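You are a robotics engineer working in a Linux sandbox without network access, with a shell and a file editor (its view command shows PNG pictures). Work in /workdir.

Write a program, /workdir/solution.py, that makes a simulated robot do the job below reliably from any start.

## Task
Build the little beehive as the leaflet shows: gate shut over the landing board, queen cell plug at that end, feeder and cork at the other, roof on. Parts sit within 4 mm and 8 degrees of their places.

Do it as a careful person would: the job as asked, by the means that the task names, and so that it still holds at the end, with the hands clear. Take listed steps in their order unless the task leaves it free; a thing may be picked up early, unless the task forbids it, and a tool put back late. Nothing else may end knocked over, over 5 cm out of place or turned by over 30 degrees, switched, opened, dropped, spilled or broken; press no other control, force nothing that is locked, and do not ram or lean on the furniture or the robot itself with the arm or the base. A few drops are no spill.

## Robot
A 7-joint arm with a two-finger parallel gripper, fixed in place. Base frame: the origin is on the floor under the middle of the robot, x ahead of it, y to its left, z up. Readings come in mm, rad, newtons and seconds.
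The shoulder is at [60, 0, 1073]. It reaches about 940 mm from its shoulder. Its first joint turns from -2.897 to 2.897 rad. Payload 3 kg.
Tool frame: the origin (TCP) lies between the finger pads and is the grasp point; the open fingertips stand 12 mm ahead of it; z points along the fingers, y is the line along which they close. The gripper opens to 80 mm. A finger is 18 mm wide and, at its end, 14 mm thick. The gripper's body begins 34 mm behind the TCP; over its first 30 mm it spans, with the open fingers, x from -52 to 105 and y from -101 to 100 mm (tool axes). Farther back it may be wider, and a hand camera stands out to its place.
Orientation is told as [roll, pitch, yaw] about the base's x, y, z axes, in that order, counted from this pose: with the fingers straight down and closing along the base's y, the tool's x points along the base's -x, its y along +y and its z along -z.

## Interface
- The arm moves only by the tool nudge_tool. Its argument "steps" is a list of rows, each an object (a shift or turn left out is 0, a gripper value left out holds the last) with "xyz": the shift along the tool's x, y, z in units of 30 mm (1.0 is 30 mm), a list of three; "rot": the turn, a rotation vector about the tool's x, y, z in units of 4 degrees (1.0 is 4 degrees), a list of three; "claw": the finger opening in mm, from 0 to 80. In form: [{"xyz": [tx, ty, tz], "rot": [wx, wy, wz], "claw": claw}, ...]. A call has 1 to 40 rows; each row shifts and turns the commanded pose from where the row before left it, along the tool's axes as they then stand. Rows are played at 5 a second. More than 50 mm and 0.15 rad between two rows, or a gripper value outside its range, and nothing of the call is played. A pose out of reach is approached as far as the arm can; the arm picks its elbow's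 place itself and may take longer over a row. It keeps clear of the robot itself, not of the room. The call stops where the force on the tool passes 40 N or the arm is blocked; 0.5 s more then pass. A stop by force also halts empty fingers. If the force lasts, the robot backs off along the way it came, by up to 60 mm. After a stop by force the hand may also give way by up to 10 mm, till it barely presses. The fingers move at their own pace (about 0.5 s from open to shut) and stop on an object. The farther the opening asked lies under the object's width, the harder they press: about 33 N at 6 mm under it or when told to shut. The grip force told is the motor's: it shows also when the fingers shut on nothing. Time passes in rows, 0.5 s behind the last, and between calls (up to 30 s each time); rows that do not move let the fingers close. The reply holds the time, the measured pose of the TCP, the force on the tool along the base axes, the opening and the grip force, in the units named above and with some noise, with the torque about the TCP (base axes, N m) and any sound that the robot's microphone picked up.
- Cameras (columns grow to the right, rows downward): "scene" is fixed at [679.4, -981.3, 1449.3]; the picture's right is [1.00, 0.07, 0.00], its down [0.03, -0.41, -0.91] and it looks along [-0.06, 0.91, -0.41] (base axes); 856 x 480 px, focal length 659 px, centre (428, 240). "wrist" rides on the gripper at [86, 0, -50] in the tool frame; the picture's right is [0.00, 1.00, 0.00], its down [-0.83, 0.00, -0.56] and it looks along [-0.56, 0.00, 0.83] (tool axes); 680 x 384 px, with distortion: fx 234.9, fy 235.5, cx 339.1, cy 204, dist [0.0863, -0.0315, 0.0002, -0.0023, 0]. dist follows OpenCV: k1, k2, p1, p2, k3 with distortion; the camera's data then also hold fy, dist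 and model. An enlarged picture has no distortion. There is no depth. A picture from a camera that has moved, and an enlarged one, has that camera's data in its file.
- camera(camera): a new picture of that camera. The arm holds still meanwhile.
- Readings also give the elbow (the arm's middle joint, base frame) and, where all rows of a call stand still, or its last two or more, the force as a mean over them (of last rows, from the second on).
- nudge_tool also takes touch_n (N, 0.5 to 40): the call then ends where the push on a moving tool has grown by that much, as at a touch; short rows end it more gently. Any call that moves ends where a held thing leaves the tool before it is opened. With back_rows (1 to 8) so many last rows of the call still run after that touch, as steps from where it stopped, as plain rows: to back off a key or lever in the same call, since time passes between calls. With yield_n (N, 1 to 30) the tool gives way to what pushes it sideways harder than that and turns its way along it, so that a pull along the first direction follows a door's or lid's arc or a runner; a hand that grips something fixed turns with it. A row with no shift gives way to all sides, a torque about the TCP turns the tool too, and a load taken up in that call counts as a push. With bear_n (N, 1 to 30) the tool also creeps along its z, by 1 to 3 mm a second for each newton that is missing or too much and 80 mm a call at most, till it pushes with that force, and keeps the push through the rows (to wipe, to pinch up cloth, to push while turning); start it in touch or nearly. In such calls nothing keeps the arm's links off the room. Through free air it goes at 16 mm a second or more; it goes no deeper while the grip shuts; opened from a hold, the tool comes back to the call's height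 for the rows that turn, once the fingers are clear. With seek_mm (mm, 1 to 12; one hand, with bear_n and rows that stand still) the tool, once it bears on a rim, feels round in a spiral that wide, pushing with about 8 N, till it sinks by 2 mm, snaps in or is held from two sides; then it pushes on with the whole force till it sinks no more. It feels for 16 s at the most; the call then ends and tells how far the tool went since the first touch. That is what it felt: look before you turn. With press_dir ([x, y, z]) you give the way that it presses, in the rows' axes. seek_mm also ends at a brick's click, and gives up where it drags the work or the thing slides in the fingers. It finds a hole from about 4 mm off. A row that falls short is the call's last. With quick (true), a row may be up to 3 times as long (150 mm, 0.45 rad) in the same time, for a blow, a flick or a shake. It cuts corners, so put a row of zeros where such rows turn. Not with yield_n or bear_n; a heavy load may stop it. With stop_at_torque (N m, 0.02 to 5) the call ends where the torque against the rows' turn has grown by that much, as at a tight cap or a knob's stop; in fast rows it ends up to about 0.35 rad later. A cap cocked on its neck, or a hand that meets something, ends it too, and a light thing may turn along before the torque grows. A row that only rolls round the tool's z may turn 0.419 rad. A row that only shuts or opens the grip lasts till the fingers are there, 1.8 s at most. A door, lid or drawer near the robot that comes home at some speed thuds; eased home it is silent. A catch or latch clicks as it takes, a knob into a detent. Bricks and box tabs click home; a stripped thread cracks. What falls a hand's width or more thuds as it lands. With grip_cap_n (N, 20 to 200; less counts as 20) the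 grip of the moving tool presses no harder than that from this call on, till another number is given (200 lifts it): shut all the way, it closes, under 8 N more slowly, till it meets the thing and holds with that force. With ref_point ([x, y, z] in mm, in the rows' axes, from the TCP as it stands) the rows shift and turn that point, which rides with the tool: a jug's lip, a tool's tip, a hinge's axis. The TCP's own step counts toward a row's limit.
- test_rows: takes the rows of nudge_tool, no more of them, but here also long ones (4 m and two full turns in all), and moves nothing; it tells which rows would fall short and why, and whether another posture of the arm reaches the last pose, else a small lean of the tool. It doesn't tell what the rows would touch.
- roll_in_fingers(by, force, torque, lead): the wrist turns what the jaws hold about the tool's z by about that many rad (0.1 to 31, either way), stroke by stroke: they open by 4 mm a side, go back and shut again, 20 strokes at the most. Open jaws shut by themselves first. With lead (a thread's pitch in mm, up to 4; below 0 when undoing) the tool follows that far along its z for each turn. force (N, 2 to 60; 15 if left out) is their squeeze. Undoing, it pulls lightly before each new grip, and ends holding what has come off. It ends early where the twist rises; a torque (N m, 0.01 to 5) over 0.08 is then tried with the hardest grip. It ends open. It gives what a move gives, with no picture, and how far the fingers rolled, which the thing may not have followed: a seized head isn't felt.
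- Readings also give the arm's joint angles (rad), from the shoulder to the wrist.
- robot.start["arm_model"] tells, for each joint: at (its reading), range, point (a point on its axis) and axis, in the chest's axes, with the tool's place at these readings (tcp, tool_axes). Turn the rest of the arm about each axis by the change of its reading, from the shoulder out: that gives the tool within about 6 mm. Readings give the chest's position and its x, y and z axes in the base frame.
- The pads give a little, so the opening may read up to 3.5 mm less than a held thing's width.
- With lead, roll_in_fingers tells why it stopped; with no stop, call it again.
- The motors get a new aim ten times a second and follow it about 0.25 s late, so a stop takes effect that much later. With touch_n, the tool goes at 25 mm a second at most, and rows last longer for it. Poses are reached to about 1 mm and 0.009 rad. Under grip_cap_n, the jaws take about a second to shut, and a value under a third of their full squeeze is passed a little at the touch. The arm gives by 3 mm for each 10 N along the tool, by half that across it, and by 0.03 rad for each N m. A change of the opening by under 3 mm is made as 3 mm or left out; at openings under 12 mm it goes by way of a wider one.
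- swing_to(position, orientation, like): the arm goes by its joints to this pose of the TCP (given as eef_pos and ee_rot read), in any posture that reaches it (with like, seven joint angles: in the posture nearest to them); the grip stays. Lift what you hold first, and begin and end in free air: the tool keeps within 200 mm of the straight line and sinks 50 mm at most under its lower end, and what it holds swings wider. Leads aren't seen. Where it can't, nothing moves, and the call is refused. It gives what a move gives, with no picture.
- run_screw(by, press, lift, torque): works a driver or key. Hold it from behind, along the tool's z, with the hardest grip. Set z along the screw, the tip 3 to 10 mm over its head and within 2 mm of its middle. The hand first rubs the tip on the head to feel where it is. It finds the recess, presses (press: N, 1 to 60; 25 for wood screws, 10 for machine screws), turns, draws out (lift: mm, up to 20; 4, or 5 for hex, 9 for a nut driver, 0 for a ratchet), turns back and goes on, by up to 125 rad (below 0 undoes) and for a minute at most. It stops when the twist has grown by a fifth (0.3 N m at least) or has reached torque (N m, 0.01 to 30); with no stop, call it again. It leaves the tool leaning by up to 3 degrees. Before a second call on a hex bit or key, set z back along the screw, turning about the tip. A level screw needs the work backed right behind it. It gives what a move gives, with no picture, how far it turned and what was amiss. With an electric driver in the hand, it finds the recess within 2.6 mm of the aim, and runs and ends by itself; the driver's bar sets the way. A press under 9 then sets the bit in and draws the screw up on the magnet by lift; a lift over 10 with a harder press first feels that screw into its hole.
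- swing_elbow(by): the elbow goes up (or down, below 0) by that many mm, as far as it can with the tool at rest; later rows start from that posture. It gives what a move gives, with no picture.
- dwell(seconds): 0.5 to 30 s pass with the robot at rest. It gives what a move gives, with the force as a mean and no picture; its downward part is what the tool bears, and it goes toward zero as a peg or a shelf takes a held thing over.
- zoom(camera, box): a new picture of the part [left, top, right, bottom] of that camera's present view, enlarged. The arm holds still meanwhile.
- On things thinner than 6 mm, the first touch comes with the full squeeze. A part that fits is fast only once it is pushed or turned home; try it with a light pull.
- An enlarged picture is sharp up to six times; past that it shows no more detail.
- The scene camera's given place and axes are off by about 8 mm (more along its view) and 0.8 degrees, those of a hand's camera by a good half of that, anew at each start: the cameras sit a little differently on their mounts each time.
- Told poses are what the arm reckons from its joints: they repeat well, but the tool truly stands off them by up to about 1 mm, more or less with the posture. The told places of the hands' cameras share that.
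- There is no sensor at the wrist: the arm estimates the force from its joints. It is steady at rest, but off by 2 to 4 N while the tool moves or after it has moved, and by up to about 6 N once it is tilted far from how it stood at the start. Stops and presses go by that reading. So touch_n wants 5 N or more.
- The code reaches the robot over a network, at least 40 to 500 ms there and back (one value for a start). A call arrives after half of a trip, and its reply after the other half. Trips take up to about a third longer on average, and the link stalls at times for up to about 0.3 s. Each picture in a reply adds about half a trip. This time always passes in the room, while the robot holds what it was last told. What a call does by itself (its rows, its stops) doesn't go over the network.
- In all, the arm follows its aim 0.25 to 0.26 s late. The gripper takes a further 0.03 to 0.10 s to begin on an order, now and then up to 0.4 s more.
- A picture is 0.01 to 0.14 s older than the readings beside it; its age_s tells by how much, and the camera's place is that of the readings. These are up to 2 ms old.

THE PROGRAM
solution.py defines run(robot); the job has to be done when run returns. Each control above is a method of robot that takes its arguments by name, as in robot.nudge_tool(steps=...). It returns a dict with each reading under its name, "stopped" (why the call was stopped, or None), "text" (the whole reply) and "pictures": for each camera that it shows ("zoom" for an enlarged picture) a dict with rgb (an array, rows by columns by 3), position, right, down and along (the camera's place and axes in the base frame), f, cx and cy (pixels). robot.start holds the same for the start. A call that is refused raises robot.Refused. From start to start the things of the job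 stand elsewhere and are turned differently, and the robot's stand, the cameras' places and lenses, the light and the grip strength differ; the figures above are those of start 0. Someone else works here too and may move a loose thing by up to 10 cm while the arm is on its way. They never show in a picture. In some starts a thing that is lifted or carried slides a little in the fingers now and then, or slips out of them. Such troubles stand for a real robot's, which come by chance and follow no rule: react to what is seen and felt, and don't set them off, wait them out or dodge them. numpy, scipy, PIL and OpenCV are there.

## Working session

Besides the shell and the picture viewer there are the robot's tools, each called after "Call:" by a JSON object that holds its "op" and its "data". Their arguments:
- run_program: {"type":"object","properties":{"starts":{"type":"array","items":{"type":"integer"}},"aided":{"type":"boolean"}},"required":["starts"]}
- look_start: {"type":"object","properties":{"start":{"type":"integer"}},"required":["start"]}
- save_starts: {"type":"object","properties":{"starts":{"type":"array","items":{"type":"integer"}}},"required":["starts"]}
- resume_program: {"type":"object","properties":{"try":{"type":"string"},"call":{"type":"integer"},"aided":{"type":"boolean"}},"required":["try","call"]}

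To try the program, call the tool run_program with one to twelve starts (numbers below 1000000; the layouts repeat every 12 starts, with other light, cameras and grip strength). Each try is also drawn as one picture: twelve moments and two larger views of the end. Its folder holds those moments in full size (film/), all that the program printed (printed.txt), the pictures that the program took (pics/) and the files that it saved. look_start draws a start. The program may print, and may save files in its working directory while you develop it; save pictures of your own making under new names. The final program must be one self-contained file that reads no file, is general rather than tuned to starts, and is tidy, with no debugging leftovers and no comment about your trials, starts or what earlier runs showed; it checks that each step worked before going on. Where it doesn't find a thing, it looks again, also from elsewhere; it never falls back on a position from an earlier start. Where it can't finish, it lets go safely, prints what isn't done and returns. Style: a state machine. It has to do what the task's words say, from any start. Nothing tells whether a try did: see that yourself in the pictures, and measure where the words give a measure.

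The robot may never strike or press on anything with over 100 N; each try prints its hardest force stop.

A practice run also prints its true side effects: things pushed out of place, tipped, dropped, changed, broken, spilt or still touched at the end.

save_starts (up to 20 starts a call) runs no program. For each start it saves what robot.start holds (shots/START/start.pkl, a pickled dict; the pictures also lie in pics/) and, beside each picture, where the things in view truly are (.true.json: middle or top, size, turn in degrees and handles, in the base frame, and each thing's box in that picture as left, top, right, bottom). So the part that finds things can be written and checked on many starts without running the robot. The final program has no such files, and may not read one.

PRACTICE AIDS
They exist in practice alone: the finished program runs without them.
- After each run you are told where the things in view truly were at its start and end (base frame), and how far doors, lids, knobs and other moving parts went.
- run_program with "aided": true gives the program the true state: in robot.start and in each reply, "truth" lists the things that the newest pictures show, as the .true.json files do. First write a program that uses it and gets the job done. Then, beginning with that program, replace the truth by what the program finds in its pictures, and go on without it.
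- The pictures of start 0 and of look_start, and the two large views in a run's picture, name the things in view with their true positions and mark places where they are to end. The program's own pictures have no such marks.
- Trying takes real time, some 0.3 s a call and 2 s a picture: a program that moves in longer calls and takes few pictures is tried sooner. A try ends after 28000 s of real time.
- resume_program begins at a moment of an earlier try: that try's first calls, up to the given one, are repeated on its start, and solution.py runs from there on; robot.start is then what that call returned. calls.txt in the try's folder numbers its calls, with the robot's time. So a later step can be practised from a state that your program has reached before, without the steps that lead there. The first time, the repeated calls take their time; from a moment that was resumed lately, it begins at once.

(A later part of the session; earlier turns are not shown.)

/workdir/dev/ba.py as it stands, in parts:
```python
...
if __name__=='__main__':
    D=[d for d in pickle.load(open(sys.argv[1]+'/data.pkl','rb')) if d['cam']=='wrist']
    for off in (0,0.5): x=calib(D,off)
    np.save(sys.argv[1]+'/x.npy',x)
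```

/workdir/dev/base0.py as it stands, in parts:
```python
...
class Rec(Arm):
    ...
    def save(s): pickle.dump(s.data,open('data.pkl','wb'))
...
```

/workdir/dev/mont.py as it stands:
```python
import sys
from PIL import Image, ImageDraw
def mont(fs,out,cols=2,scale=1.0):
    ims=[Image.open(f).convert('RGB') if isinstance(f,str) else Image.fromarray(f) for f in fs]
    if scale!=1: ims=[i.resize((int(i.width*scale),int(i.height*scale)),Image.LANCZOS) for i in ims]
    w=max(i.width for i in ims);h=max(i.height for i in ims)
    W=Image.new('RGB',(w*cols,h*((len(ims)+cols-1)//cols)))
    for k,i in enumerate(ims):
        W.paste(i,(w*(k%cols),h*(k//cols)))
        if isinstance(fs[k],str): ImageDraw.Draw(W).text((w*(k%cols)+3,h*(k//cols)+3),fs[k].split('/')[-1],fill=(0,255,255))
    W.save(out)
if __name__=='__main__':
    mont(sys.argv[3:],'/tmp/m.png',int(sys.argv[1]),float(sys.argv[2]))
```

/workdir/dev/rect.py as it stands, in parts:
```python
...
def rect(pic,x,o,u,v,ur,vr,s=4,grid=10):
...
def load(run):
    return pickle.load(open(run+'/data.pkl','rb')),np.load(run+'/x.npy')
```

Call:
{"op": "run_program", "data": {"starts": [4]}}

```text
start 4: the program ran to its end; ended at 155 s after 100 calls; force stops 0; side effects: none; picture: runs/007_start4/film.png
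truly, at the start (base frame, mm): hive floor middle [522.0, 311.0, 816.0], turned -43.0 degrees; notched side wall middle [385.0, 442.0, 790.0], turned -45.0 degrees; notched side wall middle [435.0, 491.0, 790.0], turned -45.0 degrees; blue end wall middle [484.0, 541.0, 804.0], turned -45.0 degrees; entrance wall middle [322.0, 378.0, 804.0], turned -45.0 degrees; wax frame middle [212.0, 516.0, 782.0], turned -45.0 degrees; wax frame middle [258.0, 562.0, 782.0], turned -45.0 degrees; wax frame middle [304.0, 608.0, 782.0], turned -45.0 degrees; red feeder middle [389.0, 726.0, 782.0], turned 120.0 degrees; entrance gate middle [552.0, 142.0, 785.0], turned -45.0 degrees; cover board middle [693.0, 244.0, 748.0], turned 40.0 degrees; cover board middle [758.0, 42.0, 748.0], turned -37.0 degrees; queen cell plug middle [578.0, 189.0, 750.0], turned -175.0 degrees; cork stopper middle [697.0, 4.0, 773.0], turned -45.0 degrees; hive roof middle [924.0, 161.0, 766.0], turned -60.0 degrees
truly, at the end (base frame, mm): hive floor middle [522.0, 311.0, 816.0], turned -43.0 degrees; notched side wall middle [385.0, 442.0, 790.0], turned -45.0 degrees; notched side wall middle [435.0, 491.0, 790.0], turned -45.0 degrees; blue end wall middle [484.0, 541.0, 804.0], turned -45.0 degrees; entrance wall middle [322.0, 378.0, 804.0], turned -45.0 degrees; wax frame middle [212.0, 516.0, 782.0], turned -45.0 degrees; wax frame middle [258.0, 562.0, 782.0], turned -45.0 degrees; wax frame middle [304.0, 608.0, 782.0], turned -45.0 degrees; red feeder middle [389.0, 726.0, 782.0], turned 120.0 degrees; entrance gate middle [552.0, 142.0, 785.0], turned -45.0 degrees; cover board middle [693.0, 244.0, 748.0], turned 40.0 degrees; cover board middle [758.0, 42.0, 748.0], turned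 -37.0 degrees; queen cell plug middle [578.0, 189.0, 750.0], turned -175.0 degrees; cork stopper middle [697.0, 4.0, 773.0], turned -45.0 degrees; hive roof middle [924.0, 161.0, 766.0], turned -60.0 degrees; leaflet middle [766.0, 556.0, 873.0], turned -55.0 degrees
go [219. 275. 953.] [223.7 278.4 956.6] None
```

```bash
cd /workdir; sed -i "s/^    h,e=np.histogram.*//; s/for off in (0,0.5)/for off in (0.5,)/; s/if d\['cam'\]=='wrist'\]/if d['cam']=='wrist' and d['tag']!='fing']/" dev/ba.py; python3 dev/ba.py runs/007_start4; python3 -c "
import sys;sys.path.insert(0,'dev')
from rect import *
D,x=load('runs/007_start4')
ims=[]
for i in (0,4):
    d=D[i];R=d['R']; u=R[:,1] if i==0 else R[:,0]
    ims.append(rect(d['pic'],np.zeros(6),d['p'],u,-R[:,2],(-120,120),(-30,200),3.5))
mont(ims,'/tmp/m1.png',2)
ims=[]
for i in (1,3,5,7):
    d=D[i];R=d['R']; u=R[:,1] if i<4 else R[:,0]
    ims.append(rect(d['pic'],np.zeros(6),d['p'],u,-R[:,2],(-70,70),(-25,55),6))
mont(ims,'/tmp/m2.png',2)
mont([D[i]['pic']['rgb'] for i in (8,9,11,13,14,15,17,18,21,22,23,25)],'/tmp/m.png',3,.85)
"
```

```text
72 1510 x [-4.348  1.112 -3.524  1.064 -0.236 -0.13 ] med 0.3288351060690191
```

View /tmp/m1.png

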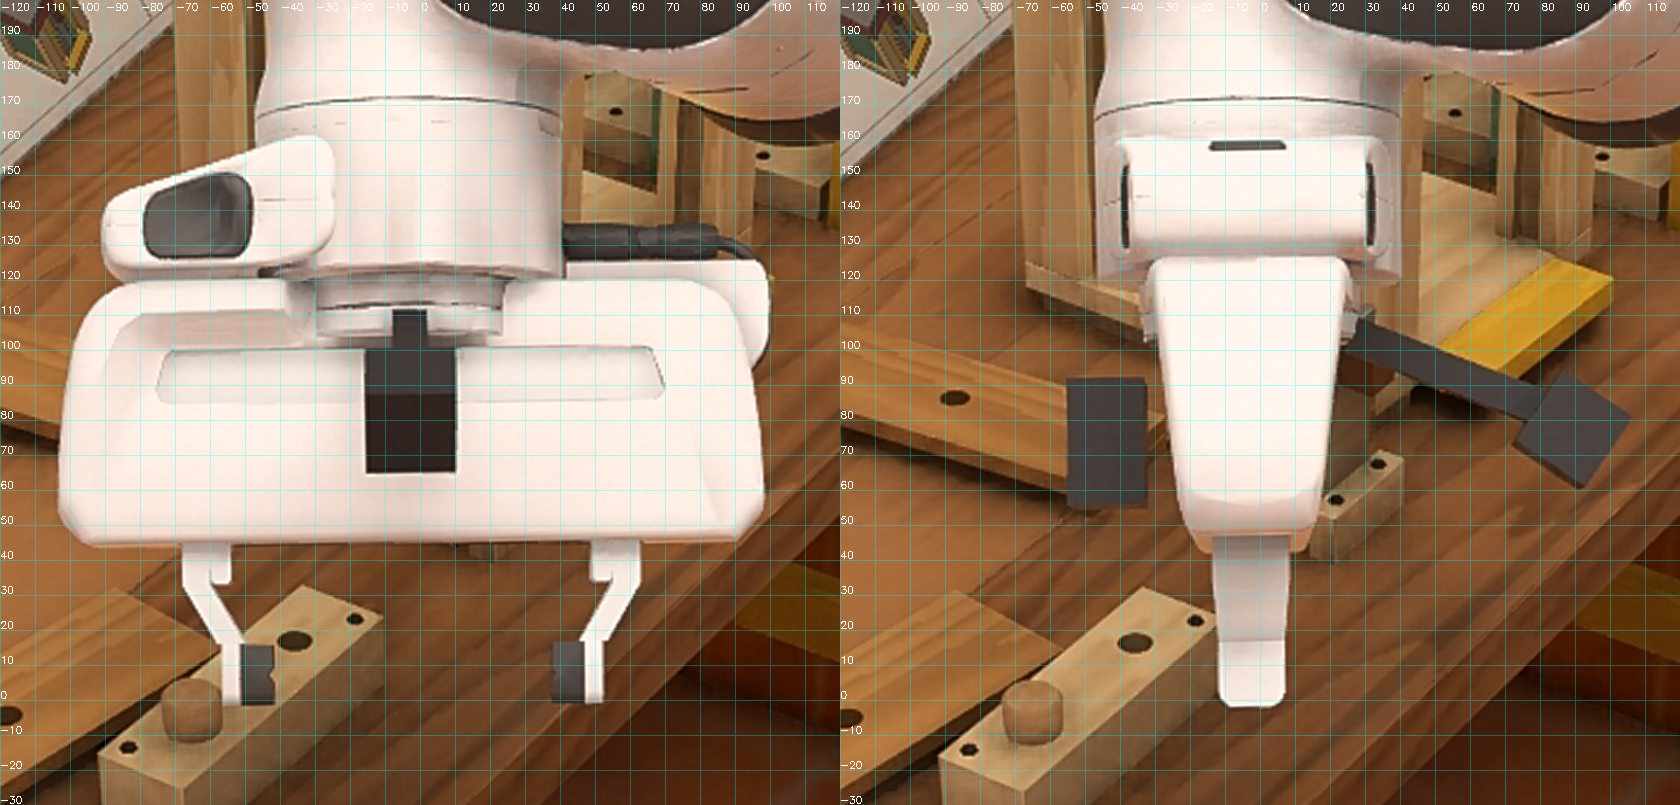

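View /tmp/m2.png

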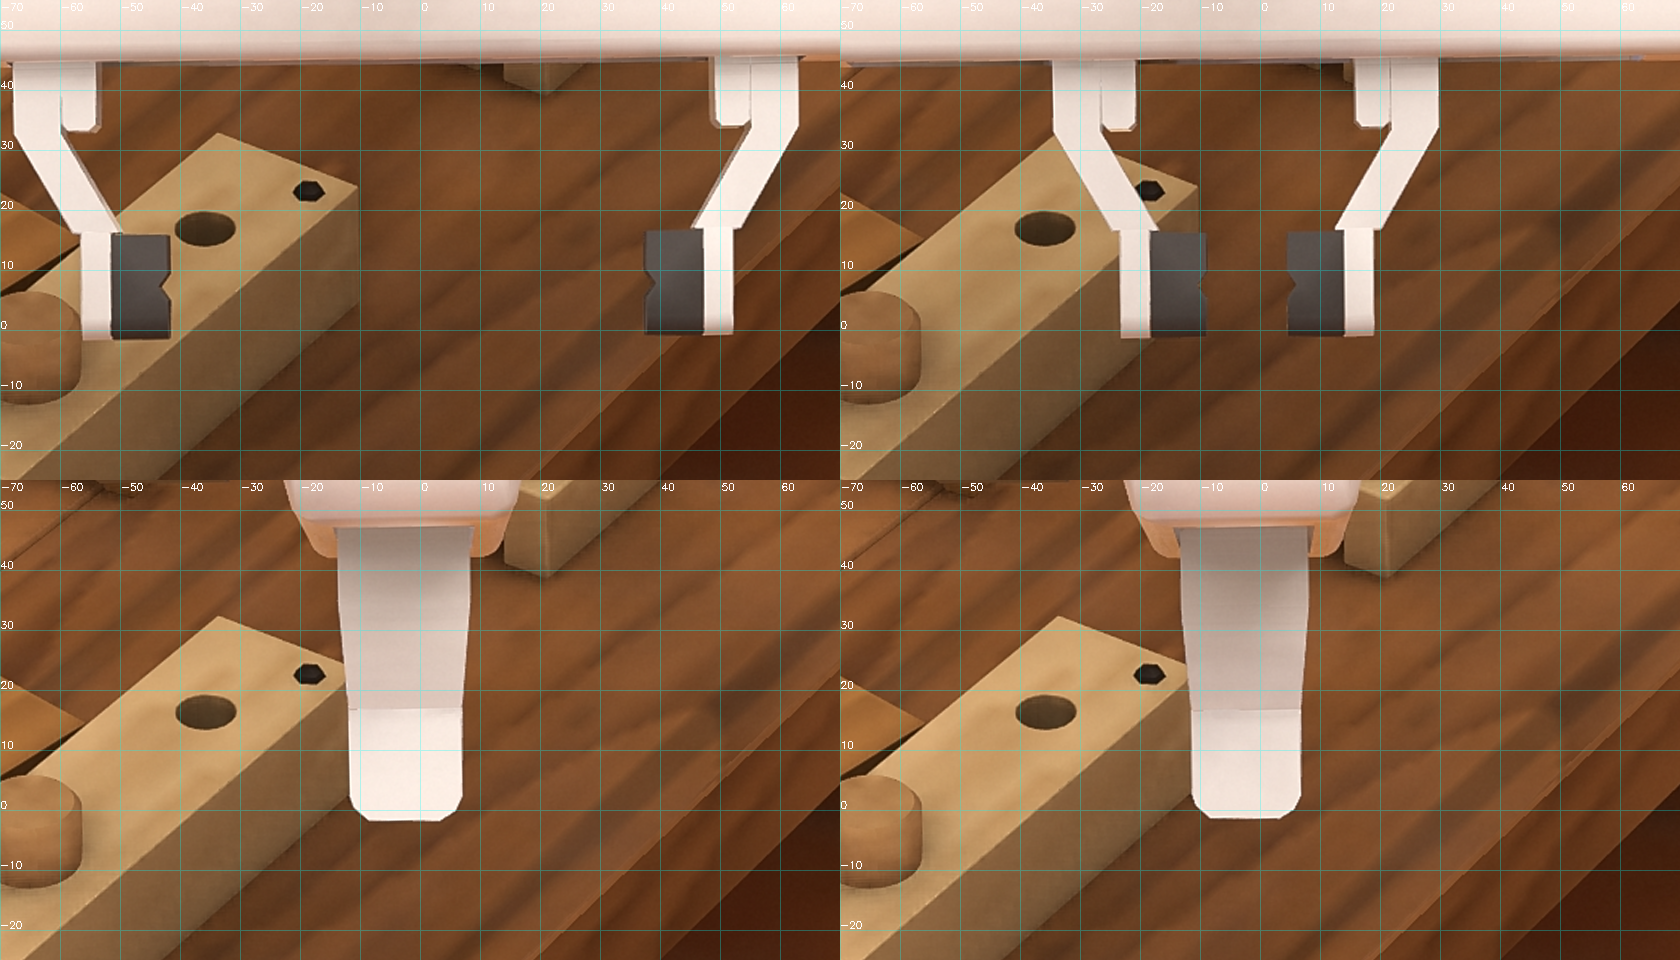

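View /tmp/m.png

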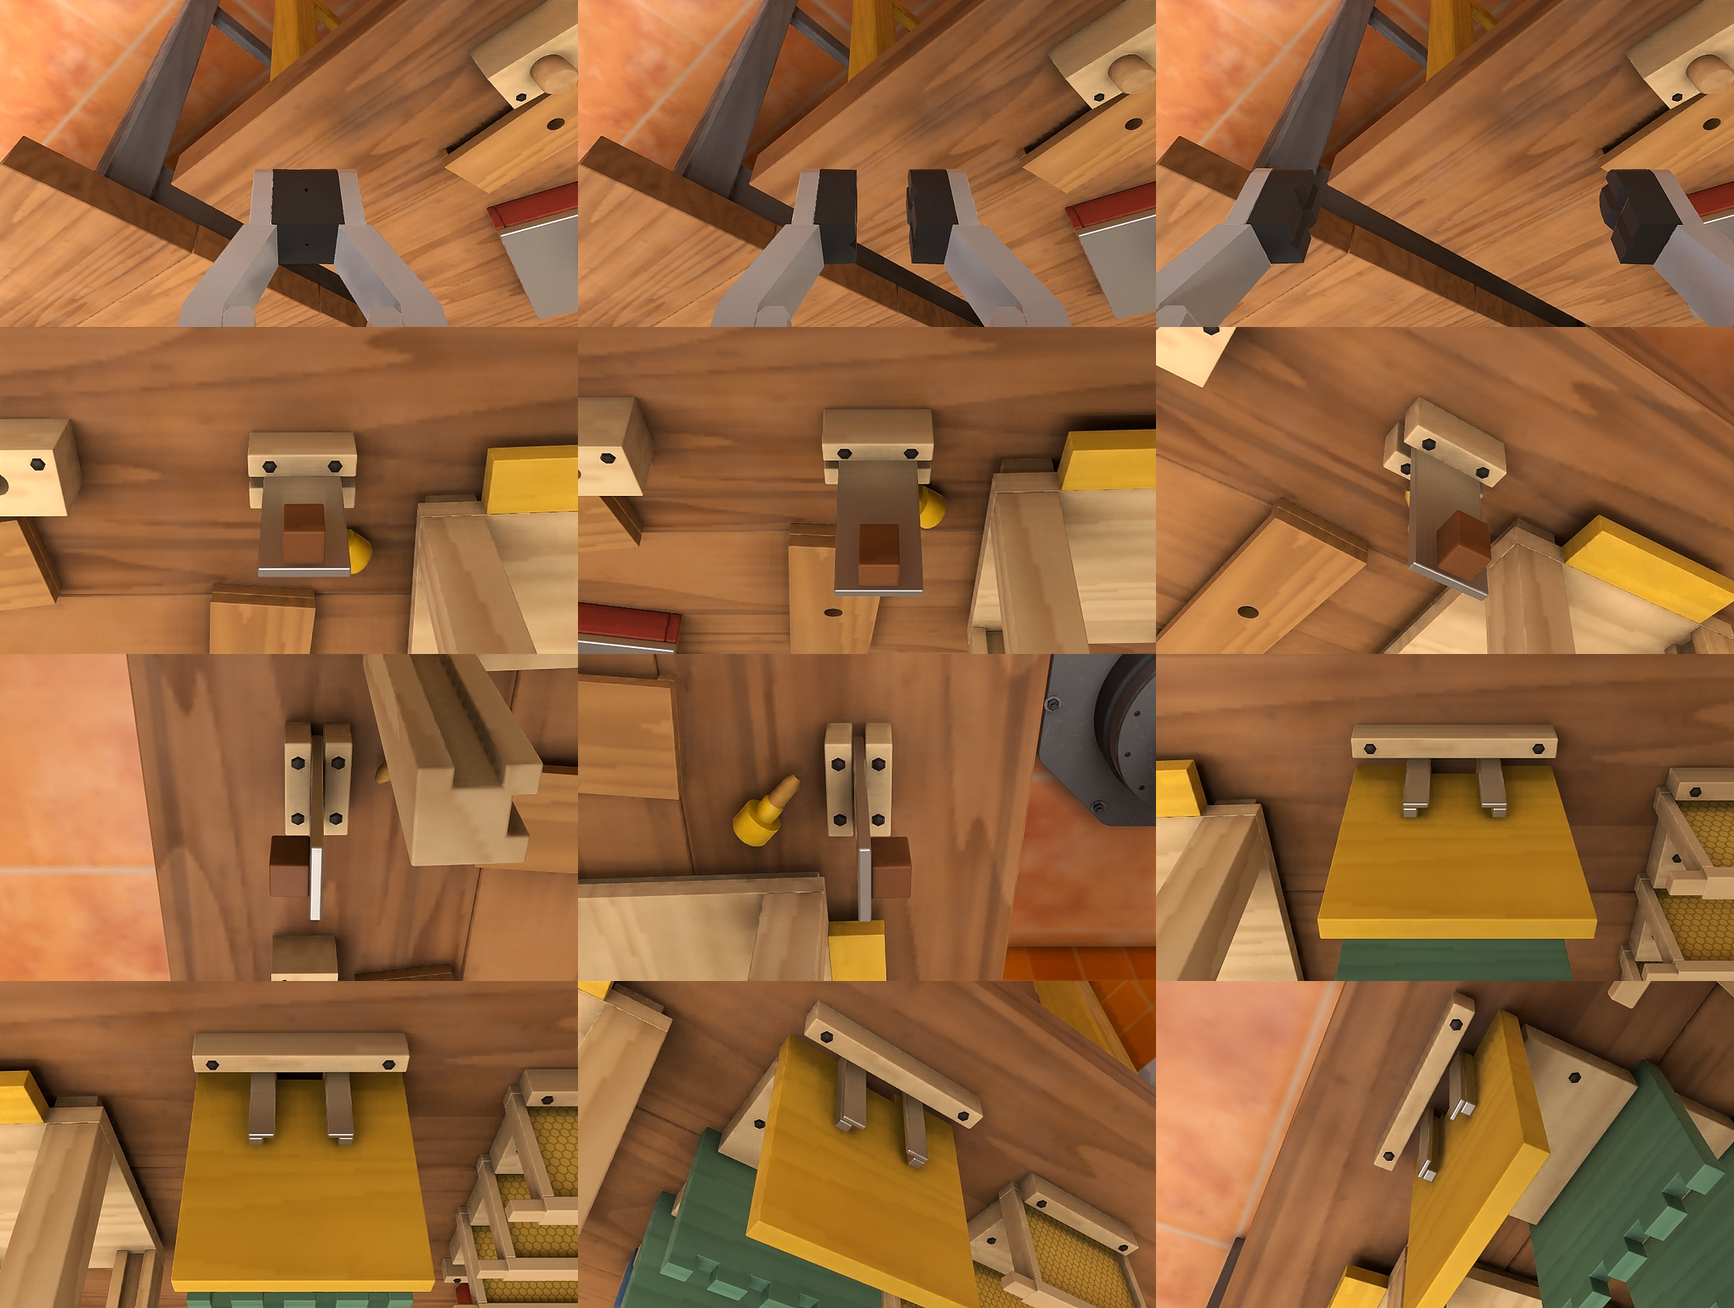

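```bash
cd /workdir
mkdir -p src; cat > src/10_geometry.py <<'E'
"""Builds the little beehive.

Lengths are in mm, angles in degrees unless a name says otherwise, and poses
are 4x4 matrices.  Every part has a solid model that is fitted to the edges in
the wrist camera's pictures.  A state machine follows the leaflet's steps and
checks each one in a fresh picture before it goes on.
"""
import itertools

import cv2
import numpy as np
from scipy.spatial.transform import Rotation

# ---------------------------------------------------------------- geometry

UP = np.array([0.0, 0.0, 1.0])


def shift(x=0.0, y=0.0, z=0.0):
    pose = np.eye(4)
    pose[:3, 3] = x, y, z
    return pose


def twist(six):
    """The pose for a shift (mm) and a rotation vector (rad)."""
    pose = shift(*six[:3])
    pose[:3, :3] = Rotation.from_rotvec(six[3:]).as_matrix()
    return pose


def untwist(pose):
    return np.r_[pose[:3, 3], Rotation.from_matrix(pose[:3, :3]).as_rotvec()]


def turn(axis, degrees):
    i, j = {"x": (1, 2), "y": (2, 0), "z": (0, 1)}[axis]
    c, s = np.cos(np.radians(degrees)), np.sin(np.radians(degrees))
    pose = np.eye(4)
    pose[i, i], pose[i, j], pose[j, i], pose[j, j] = c, -s, s, c
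    return pose


def inv(pose):
    back = np.eye(4)
    back[:3, :3] = pose[:3, :3].T
    back[:3, 3] = -pose[:3, :3].T @ pose[:3, 3]
    return back


def apply(pose, points):
    return np.asarray(points, float) @ pose[:3, :3].T + pose[:3, 3]


def unit(vectors):
    return vectors / np.maximum(np.linalg.norm(vectors, axis=-1, keepdims=True), 1e-9)


def heading(vector):
    return np.degrees(np.arctan2(vector[1], vector[0]))


def angle_between(a, b):
    return np.degrees(np.arccos(np.clip(unit(a) @ unit(b), -1, 1)))


def apart(a, b):
    """The distance and the angle between two poses."""
    six = untwist(inv(a) @ b)
    return np.linalg.norm(six[:3]), np.degrees(np.linalg.norm(six[3:]))


def blend(a, b, share):
    """The pose on the straight way from a to b."""
    return a @ twist(untwist(inv(a) @ b) * share)


def raised(pose, height):
    return shift(z=height) @ pose


def levelled(pose):
    """The upright pose with the same place and heading."""
    return shift(*pose[:3, 3]) @ turn("z", heading(pose[:3, 0]))


class Prism:
    """A convex outline drawn out along z."""

    def __init__(self, outline, bottom, top):
        self.outline = np.array(outline, float)
        self.bottom, self.top = bottom, top
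        self.round = len(outline) > 4
        along = unit(np.roll(self.outline, -1, 0) - self.outline)
        sides = np.c_[along[:, 1], -along[:, 0], np.zeros(len(along))]
        self.normals = np.vstack([sides, -UP, UP])
        self.offsets = np.r_[(sides[:, :2] * self.outline).sum(1), -bottom, top]

    def edges(self):
        """Yields the two ends, the two faces' normals and whether the edge is only a limb."""
        for k, here in enumerate(self.outline):
            there = self.outline[(k + 1) % len(self.outline)]
            side = self.normals[k]
            yield np.r_[here, self.bottom], np.r_[there, self.bottom], side, -UP, False
            yield np.r_[here, self.top], np.r_[there, self.top], side, UP, False
            before = self.normals[(k - 1) % len(self.outline)]
            yield np.r_[here, self.bottom], np.r_[here, self.top], side, before, self.round

    def distance(self, points):
        """A lower bound of the distance from the points; negative inside."""
        return (points @ self.normals.T - self.offsets).max(1)

    def hides(self, points, eye):
        """Which points have this solid between them and the eye."""
        start = points @ self.normals.T - self.offsets + 0.15
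        slope = (self.normals @ eye - self.offsets + 0.15) - start
        slope[abs(slope) < 1e-9] = 1e-9
        cross = -start / slope
        enter = np.where(slope < 0, cross, 0).max(1)
        leave = np.where(slope > 0, cross, 1).min(1)
        return enter < leave


def box(x, y, z):
    """A box from three ranges; a single number is a width about zero."""
    (x0, x1), (y0, y1), (z0, z1) = (sorted(r) if np.ndim(r) else (-r / 2, r / 2) for r in (x, y, z))
    return Prism([(x0, y0), (x1, y0), (x1, y1), (x0, y1)], z0, z1)


def disc(diameter, z, x=0.0, y=0.0):
    around = np.linspace(0, 2 * np.pi, 24, endpoint=False)
    return Prism(np.c_[np.cos(around), np.sin(around)] * diameter / 2 + (x, y), *z)


class Shape:
    """A union of prisms, with points spread along its outer edges and round its marks."""

    def __init__(self, solids, marks=(), spacing=2.5):
        self.solids, self.marks = solids, marks
        rows = []
        for solid in list(solids) + list(marks):
            for a, b, first, second, limb in solid.edges():
                if solid in marks:
                    if second[2] < 1:
                        continue
                    first = UP
                count = max(1, int(round(np.linalg.norm(b - a) / spacing)))
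                for share in (np.arange(count) + 0.5) / count:
                    rows.append(np.r_[a + share * (b - a), unit(b - a), first, second, limb])
        rows = np.array(rows)
        points, first, second = rows[:, :3], rows[:, 6:9], rows[:, 9:12]
        is_mark = (first == second).all(1)
        outer = np.ones(len(rows), bool)
        for probe in (first + second, first - 0.5 * second, second - 0.5 * first):
            outer &= self.distance(points + 0.1 * probe) > 0
        rows = rows[outer | is_mark]
        self.points, self.tangents = rows[:, :3], rows[:, 3:6]
        self.first, self.second, self.limb = rows[:, 6:9], rows[:, 9:12], rows[:, 12] > 0
        self.middle = (self.points.min(0) + self.points.max(0)) / 2
        self.radius = np.linalg.norm(self.points - self.middle, axis=1).max()

    def distance(self, points):
        return np.min([solid.distance(points) for solid in self.solids], axis=0)

    def hides(self, points, eye):
        hidden = np.zeros(len(points), bool)
        rays = points - eye
        nearest = np.clip(rays @ (self.middle - eye) / (rays * rays).sum(1), 0, 1)
        near = np.linalg.norm(eye + nearest[:, None] * rays - self.middle, axis=1) < self.radius + 2
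        if near.any():
            hidden[near] = np.any([solid.hides(points[near], eye) for solid in self.solids], axis=0)
        return hidden

    def facing(self, eye):
        """Which edge points can show from the eye, if nothing is in between."""
        rays = eye - self.points
        first, second = (rays * self.first).sum(1) > 0, (rays * self.second).sum(1) > 0
        return np.where(self.limb, first != second, first | second)

E
cat > dev/meas.py <<'E'
# dev only: fit shape parameters + poses + mount on recorded views
import sys,pickle; sys.path.insert(0,'/workdir/dev')
exec(open('/workdir/src/10_geometry.py').read())
from mont import mont
from scipy.optimize import least_squares
def campose(pic):
    R=np.array([pic['right'],pic['down'],pic['along']]).T;u,_,v=np.linalg.svd(R)
    T=shift(*pic['position']);T[:3,:3]=u@v;return T
def proj(pic,C,X):
    Q=apply(inv(C),X);return Q[:,:2]/Q[:,2:]*pic['f']+[pic['cx']-.5,pic['cy']-.5],Q[:,2]
def verts(solids):
    return np.concatenate([np.r_[np.c_[s.outline,np.full(len(s.outline),s.bottom)],np.c_[s.outline,np.full(len(s.outline),s.top)]] for s in solids])
def anchor(sh):
    al=list(sh.solids)+list(sh.marks);V=verts(al);E=[];o=0
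    for s in al:
        n=len(s.outline)
        for k in range(n): E+=[(o+k,o+(k+1)%n),(o+n+k,o+n+(k+1)%n),(o+k,o+n+k)]
        o+=2*n
    E=np.array(E);A=V[E[:,0]];B=V[E[:,1]]-A
    t=np.clip(((sh.points[:,None]-A)*B).sum(2)/np.maximum((B*B).sum(1),1e-9),0,1)
    d=np.linalg.norm(sh.points[:,None]-A-t[...,None]*B,axis=2);k=d.argmin(1)
    return E[k],t[np.arange(len(k)),k]
def search(img,uv,n,R):
    s=np.arange(-R-2,R+2.01,.5);t=np.c_[-n[:,1],n[:,0]]
    prof=0
    for o in(-1.2,0,1.2):
        m=(uv[:,None]+s[None,:,None]*n[:,None]+o*t[:,None]).astype('f4')
        prof=prof+cv2.remap(img,m[...,0],m[...,1],cv2.INTER_CUBIC,borderMode=cv2.BORDER_REPLICATE)/3
    g=np.linalg.norm(prof[:,2:]-prof[:,:-2],axis=2);s=s[1:-1]
    pk=(g[:,1:-1]>=g[:,2:])&(g[:,1:-1]>g[:,:-2])
    sc=np.where(pk,np.minimum(g[:,1:-1],25)*np.exp(-.5*(s[1:-1]/(R*.5))**2),0)
    k=sc.argmax(1)+1;i=np.arange(len(k));a,b,c=g[i,k-1],g[i,k],g[i,k+1]
    return s[k]+.25*(a-c)/np.minimum(a-2*b+c,-1e-6),np.where(sc.max(1)>0,b,0)
def measure(pics,x,make,par,poses,free,occl=(),mount=False,jit=.3,Rs=(7,5,4,3,2.5,2,2),tilt=False,show=None,zs=.3):
    par=dict(par);M=twist(np.r_[x[:3],x[3:]/100]);poses=list(poses)
    Cs=[campose(p) for p in pics];J=[np.eye(4) for p in pics]
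    imgs=[cv2.GaussianBlur(p['rgb'].astype('f4'),(0,0),.7) for p in pics]
    S=np.array([1,1,1,.01,.01,.01]);P0=list(poses)
    for R in Rs:
        sh=Shape(*make(**par),spacing=1.5);E,t=anchor(sh);obs=[]
        for v,p in enumerate(pics):
            C=Cs[v]@J[v]@M
            for b,T in enumerate(poses):
                eye=apply(inv(T),C[:3,3]);X=apply(T,sh.points);uv,z=proj(p,C,X)
                h,w=p['rgb'].shape[:2]
                ok=sh.facing(eye)&(uv[:,0]>4)&(uv[:,0]<w-5)&(uv[:,1]>4)&(uv[:,1]<h-5)&(z>0)
                for s2,T2 in [(sh,T3) for T3 in poses]+list(occl):
                    if ok.any(): ok[ok]=~s2.hides(apply(inv(T2),X[ok]),apply(inv(T2),C[:3,3]))
                if ok.sum()<5: continue
                i=np.where(ok)[0];d=unit(proj(p,C,X[i]+sh.tangents[i]@T[:3,:3].T)[0]-uv[i]);n=np.c_[-d[:,1],d[:,0]]
                off,g=search(imgs[v],uv[i],n,R)
                k=g>3
                obs.append((v,b,i[k],uv[i][k]+off[k,None]*n[k],n[k],np.minimum(g[k]/15,1),uv[i]))
        nb=len(poses);nv=len(pics)
        def unpack(y):
            q=dict(par);q.update({k:par[k]+y[i] for i,k in enumerate(free)});y=y[len(free):]
            return q,[T@twist(y[6*b:6*b+6]*S) for b,T in enumerate(poses)],M@twist(y[6*nb:6*nb+6]*S*mount),[J[v]@shift(*y[6*nb+6+3*v:6*nb+9+3*v]) for v in range(nv)]
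        def f(y):
            q,Ps,M2,J2=unpack(y);so,ma=make(**q);V=verts(list(so)+list(ma));P=V[E[:,0]]*(1-t[:,None])+V[E[:,1]]*t[:,None]
            r=[((proj(pics[v],Cs[v]@J2[v]@M2,apply(Ps[b],P[i]))[0]-m)*n).sum(1)*w for v,b,i,m,n,w,_ in obs]
            r=np.concatenate(r);c=R/5;r=np.sign(r)*c*np.sqrt(np.log1p((r/c)**2))
            pr=[j[:3,3]/jit*1.5 for j in J2]+[y[:len(free)]*.3,y[len(free):]*.02]
            for T,T0 in zip(Ps,P0):
                pr.append([(T[2,3]-T0[2,3])/zs*2]); pr.append((T[2,:3]-T0[2,:3])*(10 if tilt else 3000))
            return np.concatenate([r]+pr)
        r=least_squares(f,np.zeros(len(free)+6*nb+6+3*nv),max_nfev=8,x_scale=1.)
        par,poses,M,J=unpack(r.x)
    print({k:round(float(par[k]),2) for k in free},'rms',round(np.sqrt(np.mean(r.fun**2)),3),len(r.fun),'jit',np.std([j[:3,3] for j in J]).round(2))
    for T in poses: print('  pose',T[:3,3].round(2),round(heading(T[:3,0]),2),T[2,:3].round(4))
    if mount: print('  mount',(untwist(M)/[1,1,1,.01,.01,.01]).round(3))
    if show is not None:
        ims=[]
        for v in show:
            k=2;im=cv2.resize(pics[v]['rgb'],None,fx=k,fy=k,interpolation=cv2.INTER_CUBIC);al=[]
            for o in obs:
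                if o[0]==v:
                    al.append(o[6])
                    for u in o[6]: im[int((u[1]+.5)*k),int((u[0]+.5)*k)]=(0,255,255)
            al=np.concatenate(al)*k;lo=np.maximum(al.min(0)-20,0).astype(int);hi=(al.max(0)+20).astype(int)
            ims.append(im[lo[1]:hi[1],lo[0]:hi[0]])
        measure.ims=ims
    return par,poses,untwist(M)/[1,1,1,.01,.01,.01]
def load(run):
    return pickle.load(open(run+'/data.pkl','rb')),np.load(run+'/x.npy')
def at(x,y,yaw,z=740): return shift(x,y,z)@turn('z',yaw)
def hive(X=81,Y=89,xi=51,yi=59,ga=59.7,gb=72.3,gy=65,ea=67.7,eb=80.3,ex=57,H=152,F=22,F0=12,lw=50,ly=119,lz=22):
    s=[box(2*X,2*Y,(F0,F)),box(2*lw,(-ly,-Y-.2),(lz-8,lz))]
    for a in(1,-1):
        for b in(1,-1):
            for xr,yr in(((ex,X),(gy,Y)),((gb,X),(yi,gy)),((xi,ga),(yi,ea)),((xi,ex),(eb,Y))):
                s.append(box(np.array(xr)*a,np.array(yr)*b,(F,H)))
    return s,[]
import inspect
def defaults(f): return {k:v.default for k,v in inspect.signature(f).parameters.items()}
E
cat > /tmp/t1.py <<'E'
exec(open('/workdir/dev/meas.py').read())
for run,pos in(('runs/005_start3',(593,309)),('runs/007_start4',(522,311))):
    D,x=load(run)
    par=defaults(hive)
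    par,poses,x=measure([d['pic'] for d in D if d['tag']=='hive'],x,hive,par,[at(*pos,-43)@shift(0,15,0)],[k for k in par if k not in('F0',)],mount=True,show=[1,3],Rs=(5,3,2,2),zs=.05)
    np.save(run+'/x2.npy',x)
mont(measure.ims,'/tmp/m.png',2)
E
time python3 /tmp/t1.py
```

```text
{'X': 80.51, 'Y': 88.49, 'xi': 51.07, 'yi': 59.04, 'ga': 59.46, 'gb': 71.85, 'gy': 64.92, 'ea': 67.6, 'eb': 79.83, 'ex': 56.9, 'H': 150.82, 'F': 24.25, 'lw': 49.41, 'ly': 117.84, 'lz': 25.82} rms 0.271 28269 jit 0.09
  pose [603.9  320.75 740.  ] -42.92 [-4.0e-04  1.8e-03  1.0e+00]
  mount [ 2.211  0.814  3.63  -0.277 -0.085  0.197]
{'X': 81.39, 'Y': 89.3, 'xi': 51.59, 'yi': 59.64, 'ga': 60.06, 'gb': 72.76, 'gy': 65.59, 'ea': 68.1, 'eb': 80.77, 'ex': 57.55, 'H': 153.61, 'F': 25.05, 'lw': 50.34, 'ly': 119.97, 'lz': 24.11} rms 0.234 15948 jit 0.11
  pose [532.2  321.75 740.  ] -42.79 [3.e-04 8.e-04 1.e+00]
  mount [-4.429  1.221 -8.154  0.959 -0.222 -0.21 ]
real	0m23.522s
user	0m34.212s
sys	0m0.564s
```

```bash
cd /workdir; python3 - <<'E'
s=open('dev/meas.py').read()
s=s.replace("return Q[:,:2]/Q[:,2:]*pic['f']+","return Q[:,:2]/Q[:,2:]*pic['f']*FS[0]+").replace("def campose","FS=[1.,0]\ndef campose")
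s=s.replace("            q=dict(par);","            FS[0]=fs0+y[-1]*.002*FS[1]\n            q=dict(par);").replace("nb=len(poses);","fs0=FS[0];nb=len(poses);").replace("6*nb+6+3*nv),max","6*nb+7+3*nv),max").replace("print('  mount',","print('  fs',round(FS[0],4),'mount',")
open('dev/meas.py','w').write(s)
E
cat > /tmp/t1.py <<'E'
exec(open('/workdir/dev/meas.py').read())
for run,pos in(('runs/005_start3',(593,309)),('runs/007_start4',(522,311))):
  for fr in (0,1):
    FS[:]=1,fr
    D,x=load(run)
    par=defaults(hive)
    par,poses,x=measure([d['pic'] for d in D if d['tag']=='hive'],x,hive,par,[at(*pos,-43)@shift(0,15,0)],[k for k in par if k not in('F0','X','Y','H','ly')],mount=True,show=[1,3],Rs=(5,3,2,2),zs=3,jit=.5)
mont(measure.ims,'/tmp/m.png',2)
E
time python3 /tmp/t1.py
```

```text
{'xi': 51.38, 'yi': 59.39, 'ga': 59.83, 'gb': 72.29, 'gy': 65.3, 'ea': 68.01, 'eb': 80.33, 'ex': 57.24, 'F': 24.51, 'lw': 49.9, 'lz': 25.01} rms 0.274 28299 jit 0.1
  pose [604.   320.86 739.34] -42.93 [-4.0e-04  2.3e-03  1.0e+00]
  fs 1.0 mount [ 2.226  0.904  1.706 -0.254 -0.087  0.199]
{'xi': 51.38, 'yi': 59.39, 'ga': 59.83, 'gb': 72.29, 'gy': 65.3, 'ea': 68.01, 'eb': 80.33, 'ex': 57.24, 'F': 24.76, 'lw': 49.9, 'lz': 25.23} rms 0.274 28301 jit 0.1
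  pose [604.   320.86 739.28] -42.93 [-4.0e-04  2.3e-03  1.0e+00]
  fs 0.9977 mount [ 2.227  0.818  2.319 -0.284 -0.088  0.214]
{'xi': 51.38, 'yi': 59.37, 'ga': 59.79, 'gb': 72.44, 'gy': 65.33, 'ea': 67.83, 'eb': 80.42, 'ex': 57.31, 'F': 24.14, 'lw': 49.83, 'lz': 24.96} rms 0.239 15900 jit 0.11
  pose [532.13 321.68 739.9 ] -42.75 [3.e-04 3.e-04 1.e+00]
  fs 1.0 mount [-4.458  0.769 -5.492  0.916 -0.209 -0.267]
{'xi': 51.38, 'yi': 59.38, 'ga': 59.8, 'gb': 72.45, 'gy': 65.33, 'ea': 67.85, 'eb': 80.44, 'ex': 57.3, 'F': 24.93, 'lw': 49.8, 'lz': 25.8} rms 0.237 15901 jit 0.12
  pose [532.14 321.67 739.88] -42.82 [2.e-04 3.e-04 1.e+00]
  fs 0.9935 mount [-4.395  0.439 -3.85   0.797 -0.231 -0.158]
real	0m41.101s
user	1m4.162s
sys	0m0.462s
```

View /tmp/m.png

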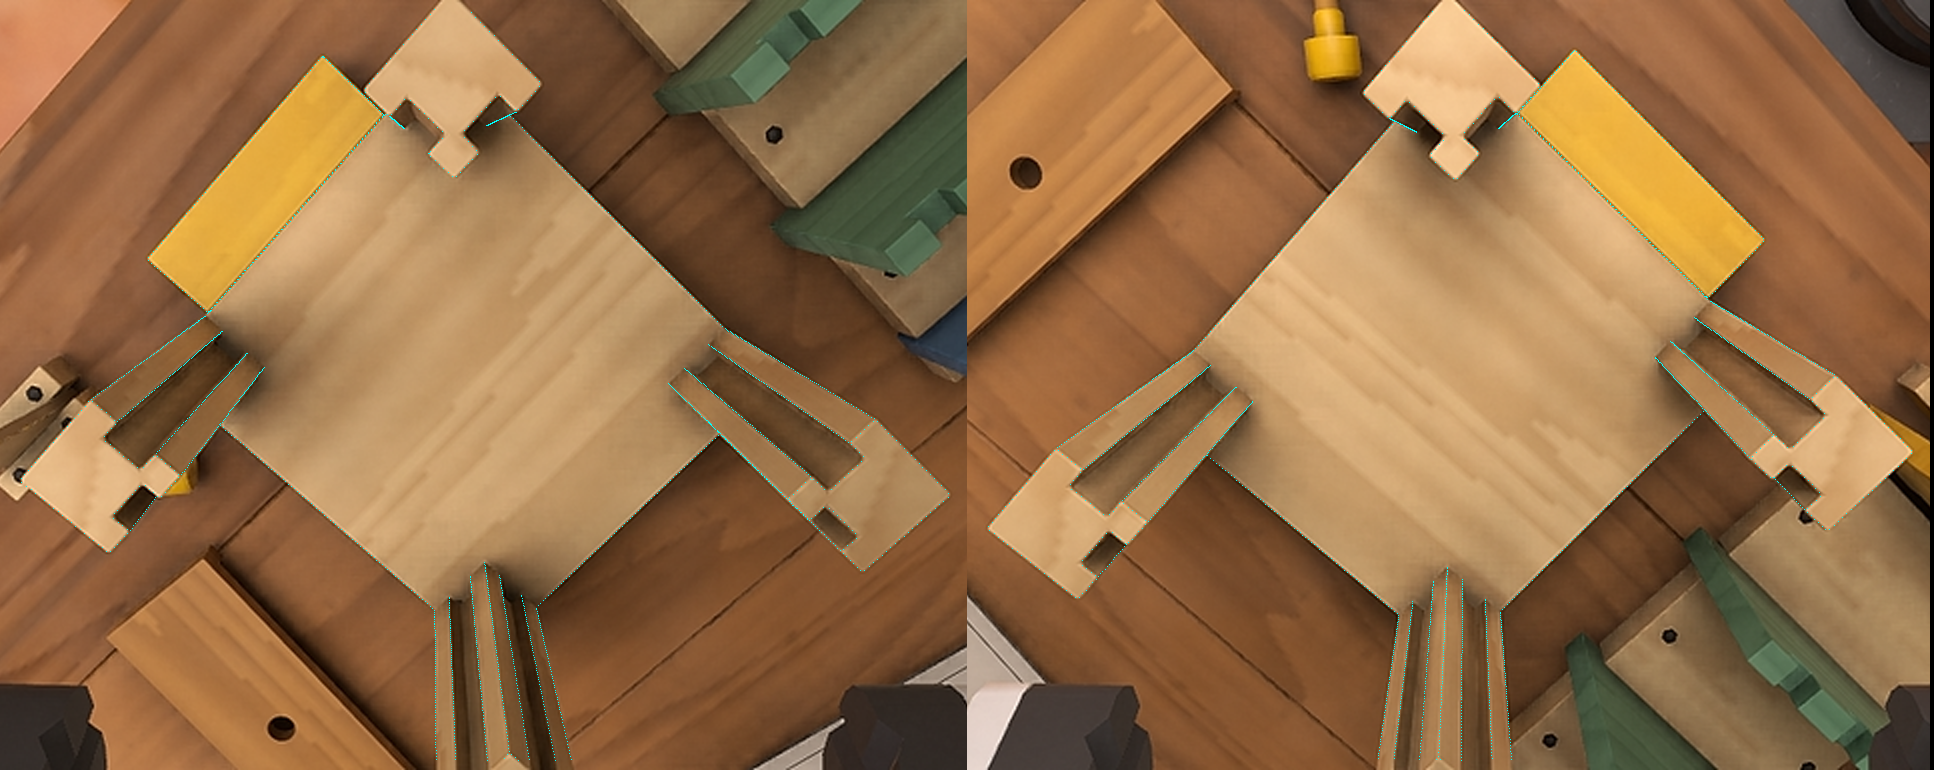

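```bash
cd /workdir; cat > /tmp/t2.py <<'E'
exec(open('/workdir/dev/meas.py').read())
D3,_=load('runs/005_start3');x3=np.array([2.226,0.904,1.706,-0.254,-0.087,0.199])
D4,_=load('runs/007_start4');x4=np.array([-4.458,0.769,-5.492,0.916,-0.209,-0.267])
def P(D,*t): return [d['pic'] for d in D if d['tag'] in t]
def side(L=129,T=11,H=100,nw=11.6,nd=9,p=30):
    e=[-L/2]+[c*p+k*nw/2 for c in(-1.5,-.5,.5,1.5) for k in(-1,1)]+[L/2]
    return [box(L,T,(0,H-nd))]+[box(e[i:i+2],T,(H-nd,H)) for i in range(0,10,2)],[]
def frame(L=110,T=14,H=84,tb=10,E=142,ew=10,eh=8,sb=6,st=12,sl=110):
    return [box(L,T,(H-tb,H)),box(E,ew,(H-eh,H)),box((sl/2-sb,sl/2),st,(0,H-tb)),box((-sl/2+sb,-sl/2),st,(0,H-tb)),box(sl-2*sb,3,(0,H-tb))],[]
def feeder(L=100,T=20,H=84,E=142,ew=10,eh=8,w=2):
    return [box(L,(T/2-w,T/2),(0,H)),box(L,(-T/2+w,-T/2),(0,H)),box((L/2-w,L/2),T,(0,H)),box((-L/2+w,-L/2),T,(0,H)),box((L/2,E/2),ew,(H-eh,H)),box((-L/2,-E/2),ew,(H-eh,H))],[]
def cover(L=161,W=57,H=16,t=8,lip=8,hole=12.5,hy=0):
    return [box(L,W,(H-t,H)),box((L/2-lip,L/2),W,(0,H-t)),box((-L/2+lip,-L/2),W,(0,H-t))],[disc(hole,(0,H),0,hy)]
def roof(L=181,W=197,H=29,t=5,hl=60,hw=16,hh=53,rl=180,rw=196):
    return [box(L,W,(H-t,H)),box(rl,rw,(0,H-t)),box(hl,hw,(H,hh))],[]
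def entr(L=113,T=11,H=128,ro=23,ri=18.8,li=13,g=5.5,rt=9,rh=55):
    s=[box(L,T,(0,H))]
    for a in(1,-1): s+=[box((a*ri,a*ro),(-T/2-g,-T/2),(0,rh)),box((a*li,a*ro),(-T/2-rt,-T/2-g),(0,rh))]
    return s,[]
def gate(W=36,t=4,H=90,kw=16,kd=20,k0=66,k1=84):
    return [box(W,t,(0,H)),box(kw,(t/2-kd,-t/2),(k0,k1))],[]
def stand(L=50,g=5.6,W=29.6,H=25,sx=15,sy=9,sd=6):
    return [box(L,(g/2,W/2),(0,H)),box(L,(-g/2,-W/2),(0,H))],[disc(sd,(0,H),a*sx,b*sy) for a in(1,-1) for b in(1,-1)]
def block(L=120,W=36,H=30,hx=30,hole=12.5,cd=21,ch=44,sx=52,sy=10,sd=6):
    return [box(L,W,(0,H)),disc(cd,(H,ch),hx)],[disc(hole,(0,H),-hx),disc(sd,(0,H),sx,sy),disc(sd,(0,H),-sx,-sy)]
def plug(hd=20,H=42,hh=14,nd=11.4,nh=8,cd=8,tip=5):
    return [disc(hd,(-hh/2,hh/2)),disc(nd,(-hh/2-nh,-hh/2)),disc(cd,(hh/2-H+tip,-hh/2-nh))],[]
ims=[]
def go(name,pics,x,poses,show,**k):
    f=globals()[name];par=defaults(f);print(name);fx=k.pop('fix',())
    r=measure(pics,x,f,par,poses,[p for p in par if p not in fx],show=show,**k);ims.extend(measure.ims);return r
E
cat /tmp/t2.py > dev/meas2.py; cat >> /tmp/t2.py <<'E'
go('side',P(D3,'walls'),x3,[at(421,407,-45),at(470,456,-45)],[1],Rs=(5,3,2),tilt=True)
go('frame',P(D3,'frames'),x3,[at(247,481,-45),at(293,527,-45),at(339,573,-45)],[2],Rs=(5,3,2),tilt=True)
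go('feeder',P(D3,'feeder'),x3,[at(521,683,-63)],[0],Rs=(7,5,3,2))
go('cover',P(D3,'cover','roof'),x3,[at(780,259,47),at(817,43,-52)],[1],Rs=(5,3,2))
go('roof',P(D3,'cover','roof'),x3,[at(917,177,-54)],[6],Rs=(7,5,3,2))
go('entr',P(D4,'entr'),x4,[at(322,378,-45)@shift(0,4.5,0)],[1,3],Rs=(7,5,3,2),tilt=True)
go('gate',P(D4,'gate'),x4,[at(552,142,-45)@shift(0,8,0)],[3],Rs=(9,7,5,3,2),tilt=True)
go('stand',P(D4,'gate'),x4,[at(552,142,-45)@shift(0,8,0)],[3],Rs=(9,7,5,3,2))
go('block',P(D3,'cork'),x3,[at(732,-32,-45)@shift(-30,0,0)],[1],Rs=(12,9,7,5,3,2))
go('plug',P(D3,'small'),x3,[at(534,156,77,750)@shift(14,0,0)@turn('y',90)],[2],Rs=(9,7,5,3,2),tilt=True)
ims=[cv2.resize(i,None,fx=min(640/i.shape[1],420/i.shape[0]),fy=min(640/i.shape[1],420/i.shape[0]),interpolation=cv2.INTER_AREA) for i in ims]
mont(ims,'/tmp/m.png',3)
E
time python3 /tmp/t2.py
```

```text
side
{'L': 128.9, 'T': 10.68, 'H': 99.34, 'nw': 11.96, 'nd': 9.97, 'p': 30.06} rms 0.273 7720 jit 0.08
  pose [421.52 407.45 739.94] -45.09 [-0.0013  0.0011  1.    ]
  pose [471.38 457.28 740.04] -45.09 [-0.0022  0.0042  1.    ]
frame
{'L': 110.17, 'T': 13.93, 'H': 82.97, 'tb': 8.86, 'E': 142.08, 'ew': 9.75, 'eh': 7.67, 'sb': 5.85, 'st': 14.02, 'sl': 110.12} rms 0.297 11529 jit 0.18
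  pose [247.89 481.62 739.99] -45.11 [-2.3e-03 -3.0e-04  1.0e+00]
  pose [293.96 527.55 740.06] -45.08 [-0.0033 -0.0038  1.    ]
  pose [340.77 574.06 740.18] -45.07 [-0.0018  0.0044  1.    ]
feeder
{'L': 99.03, 'T': 19.06, 'H': 83.3, 'E': 141.8, 'ew': 9.7, 'eh': 7.1, 'w': 2.32} rms 0.342 2307 jit 0.25
  pose [521.52 684.27 739.96] -63.62 [-1.e-04 -1.e-04  1.e+00]
cover
{'L': 161.43, 'W': 57.2, 'H': 15.29, 't': 0.06, 'lip': 7.92, 'hole': 11.88, 'hy': -0.02} rms 0.205 5821 jit 0.2
  pose [781.7  260.62 740.07] 46.81 [ 3.e-04 -0.e+00  1.e+00]
  pose [818.23  43.09 739.9 ] -51.99 [-1.e-04  0.e+00  1.e+00]
roof
{'L': 181.07, 'W': 196.98, 'H': 27.47, 't': 3.95, 'hl': 69.46, 'hw': 15.27, 'hh': 51.23, 'rl': 180.8, 'rw': 197.63} rms 0.296 5978 jit 0.21
  pose [919.15 178.26 740.03] -53.9 [0.e+00 8.e-04 1.e+00]
entr
{'L': 112.93, 'T': 10.87, 'H': 127.86, 'ro': 25.95, 'ri': 19.29, 'li': 12.99, 'g': 6.86, 'rt': 8.75, 'rh': 55.31} rms 0.277 4665 jit 0.12
  pose [324.58 381.18 739.94] -44.95 [8.e-04 2.e-04 1.e+00]
gate
{'W': 36.38, 't': 0.02, 'H': 89.47, 'kw': 15.79, 'kd': 19.28, 'k0': 67.57, 'k1': 86.62} rms 0.392 2146 jit 0.12
  pose [556.14 146.15 740.16] -44.91 [ 9.000e-04 -1.930e-02  9.998e-01]
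stand
{'L': 49.96, 'g': 6.59, 'W': 29.95, 'H': 20.9, 'sx': 15.08, 'sy': 8.95, 'sd': 6.32} rms 0.315 2550 jit 0.09
  pose [558.19 148.12 740.12] -44.88 [-0.e+00  1.e-04  1.e+00]
block
{'L': 120.27, 'W': 36.11, 'H': 29.28, 'hx': 30.08, 'hole': 12.5, 'cd': 21.13, 'ch': 41.65, 'sx': 52.23, 'sy': 10.83, 'sd': 6.24} rms 0.256 2103 jit 0.13
  pose [711.97 -10.06 739.99] -45.09 [0.e+00 5.e-04 1.e+00]
plug
{'hd': 17.78, 'H': 41.34, 'hh': 13.42, 'nd': 9.14, 'nh': 10.0, 'cd': 8.2, 'tip': 5.66} rms 0.393 478 jit 0.1
  pose [537.68 169.17 750.05] 125.58 [-0.9977  0.0456  0.0499]
real	0m23.860s
user	0m43.340s
sys	0m0.211s
```

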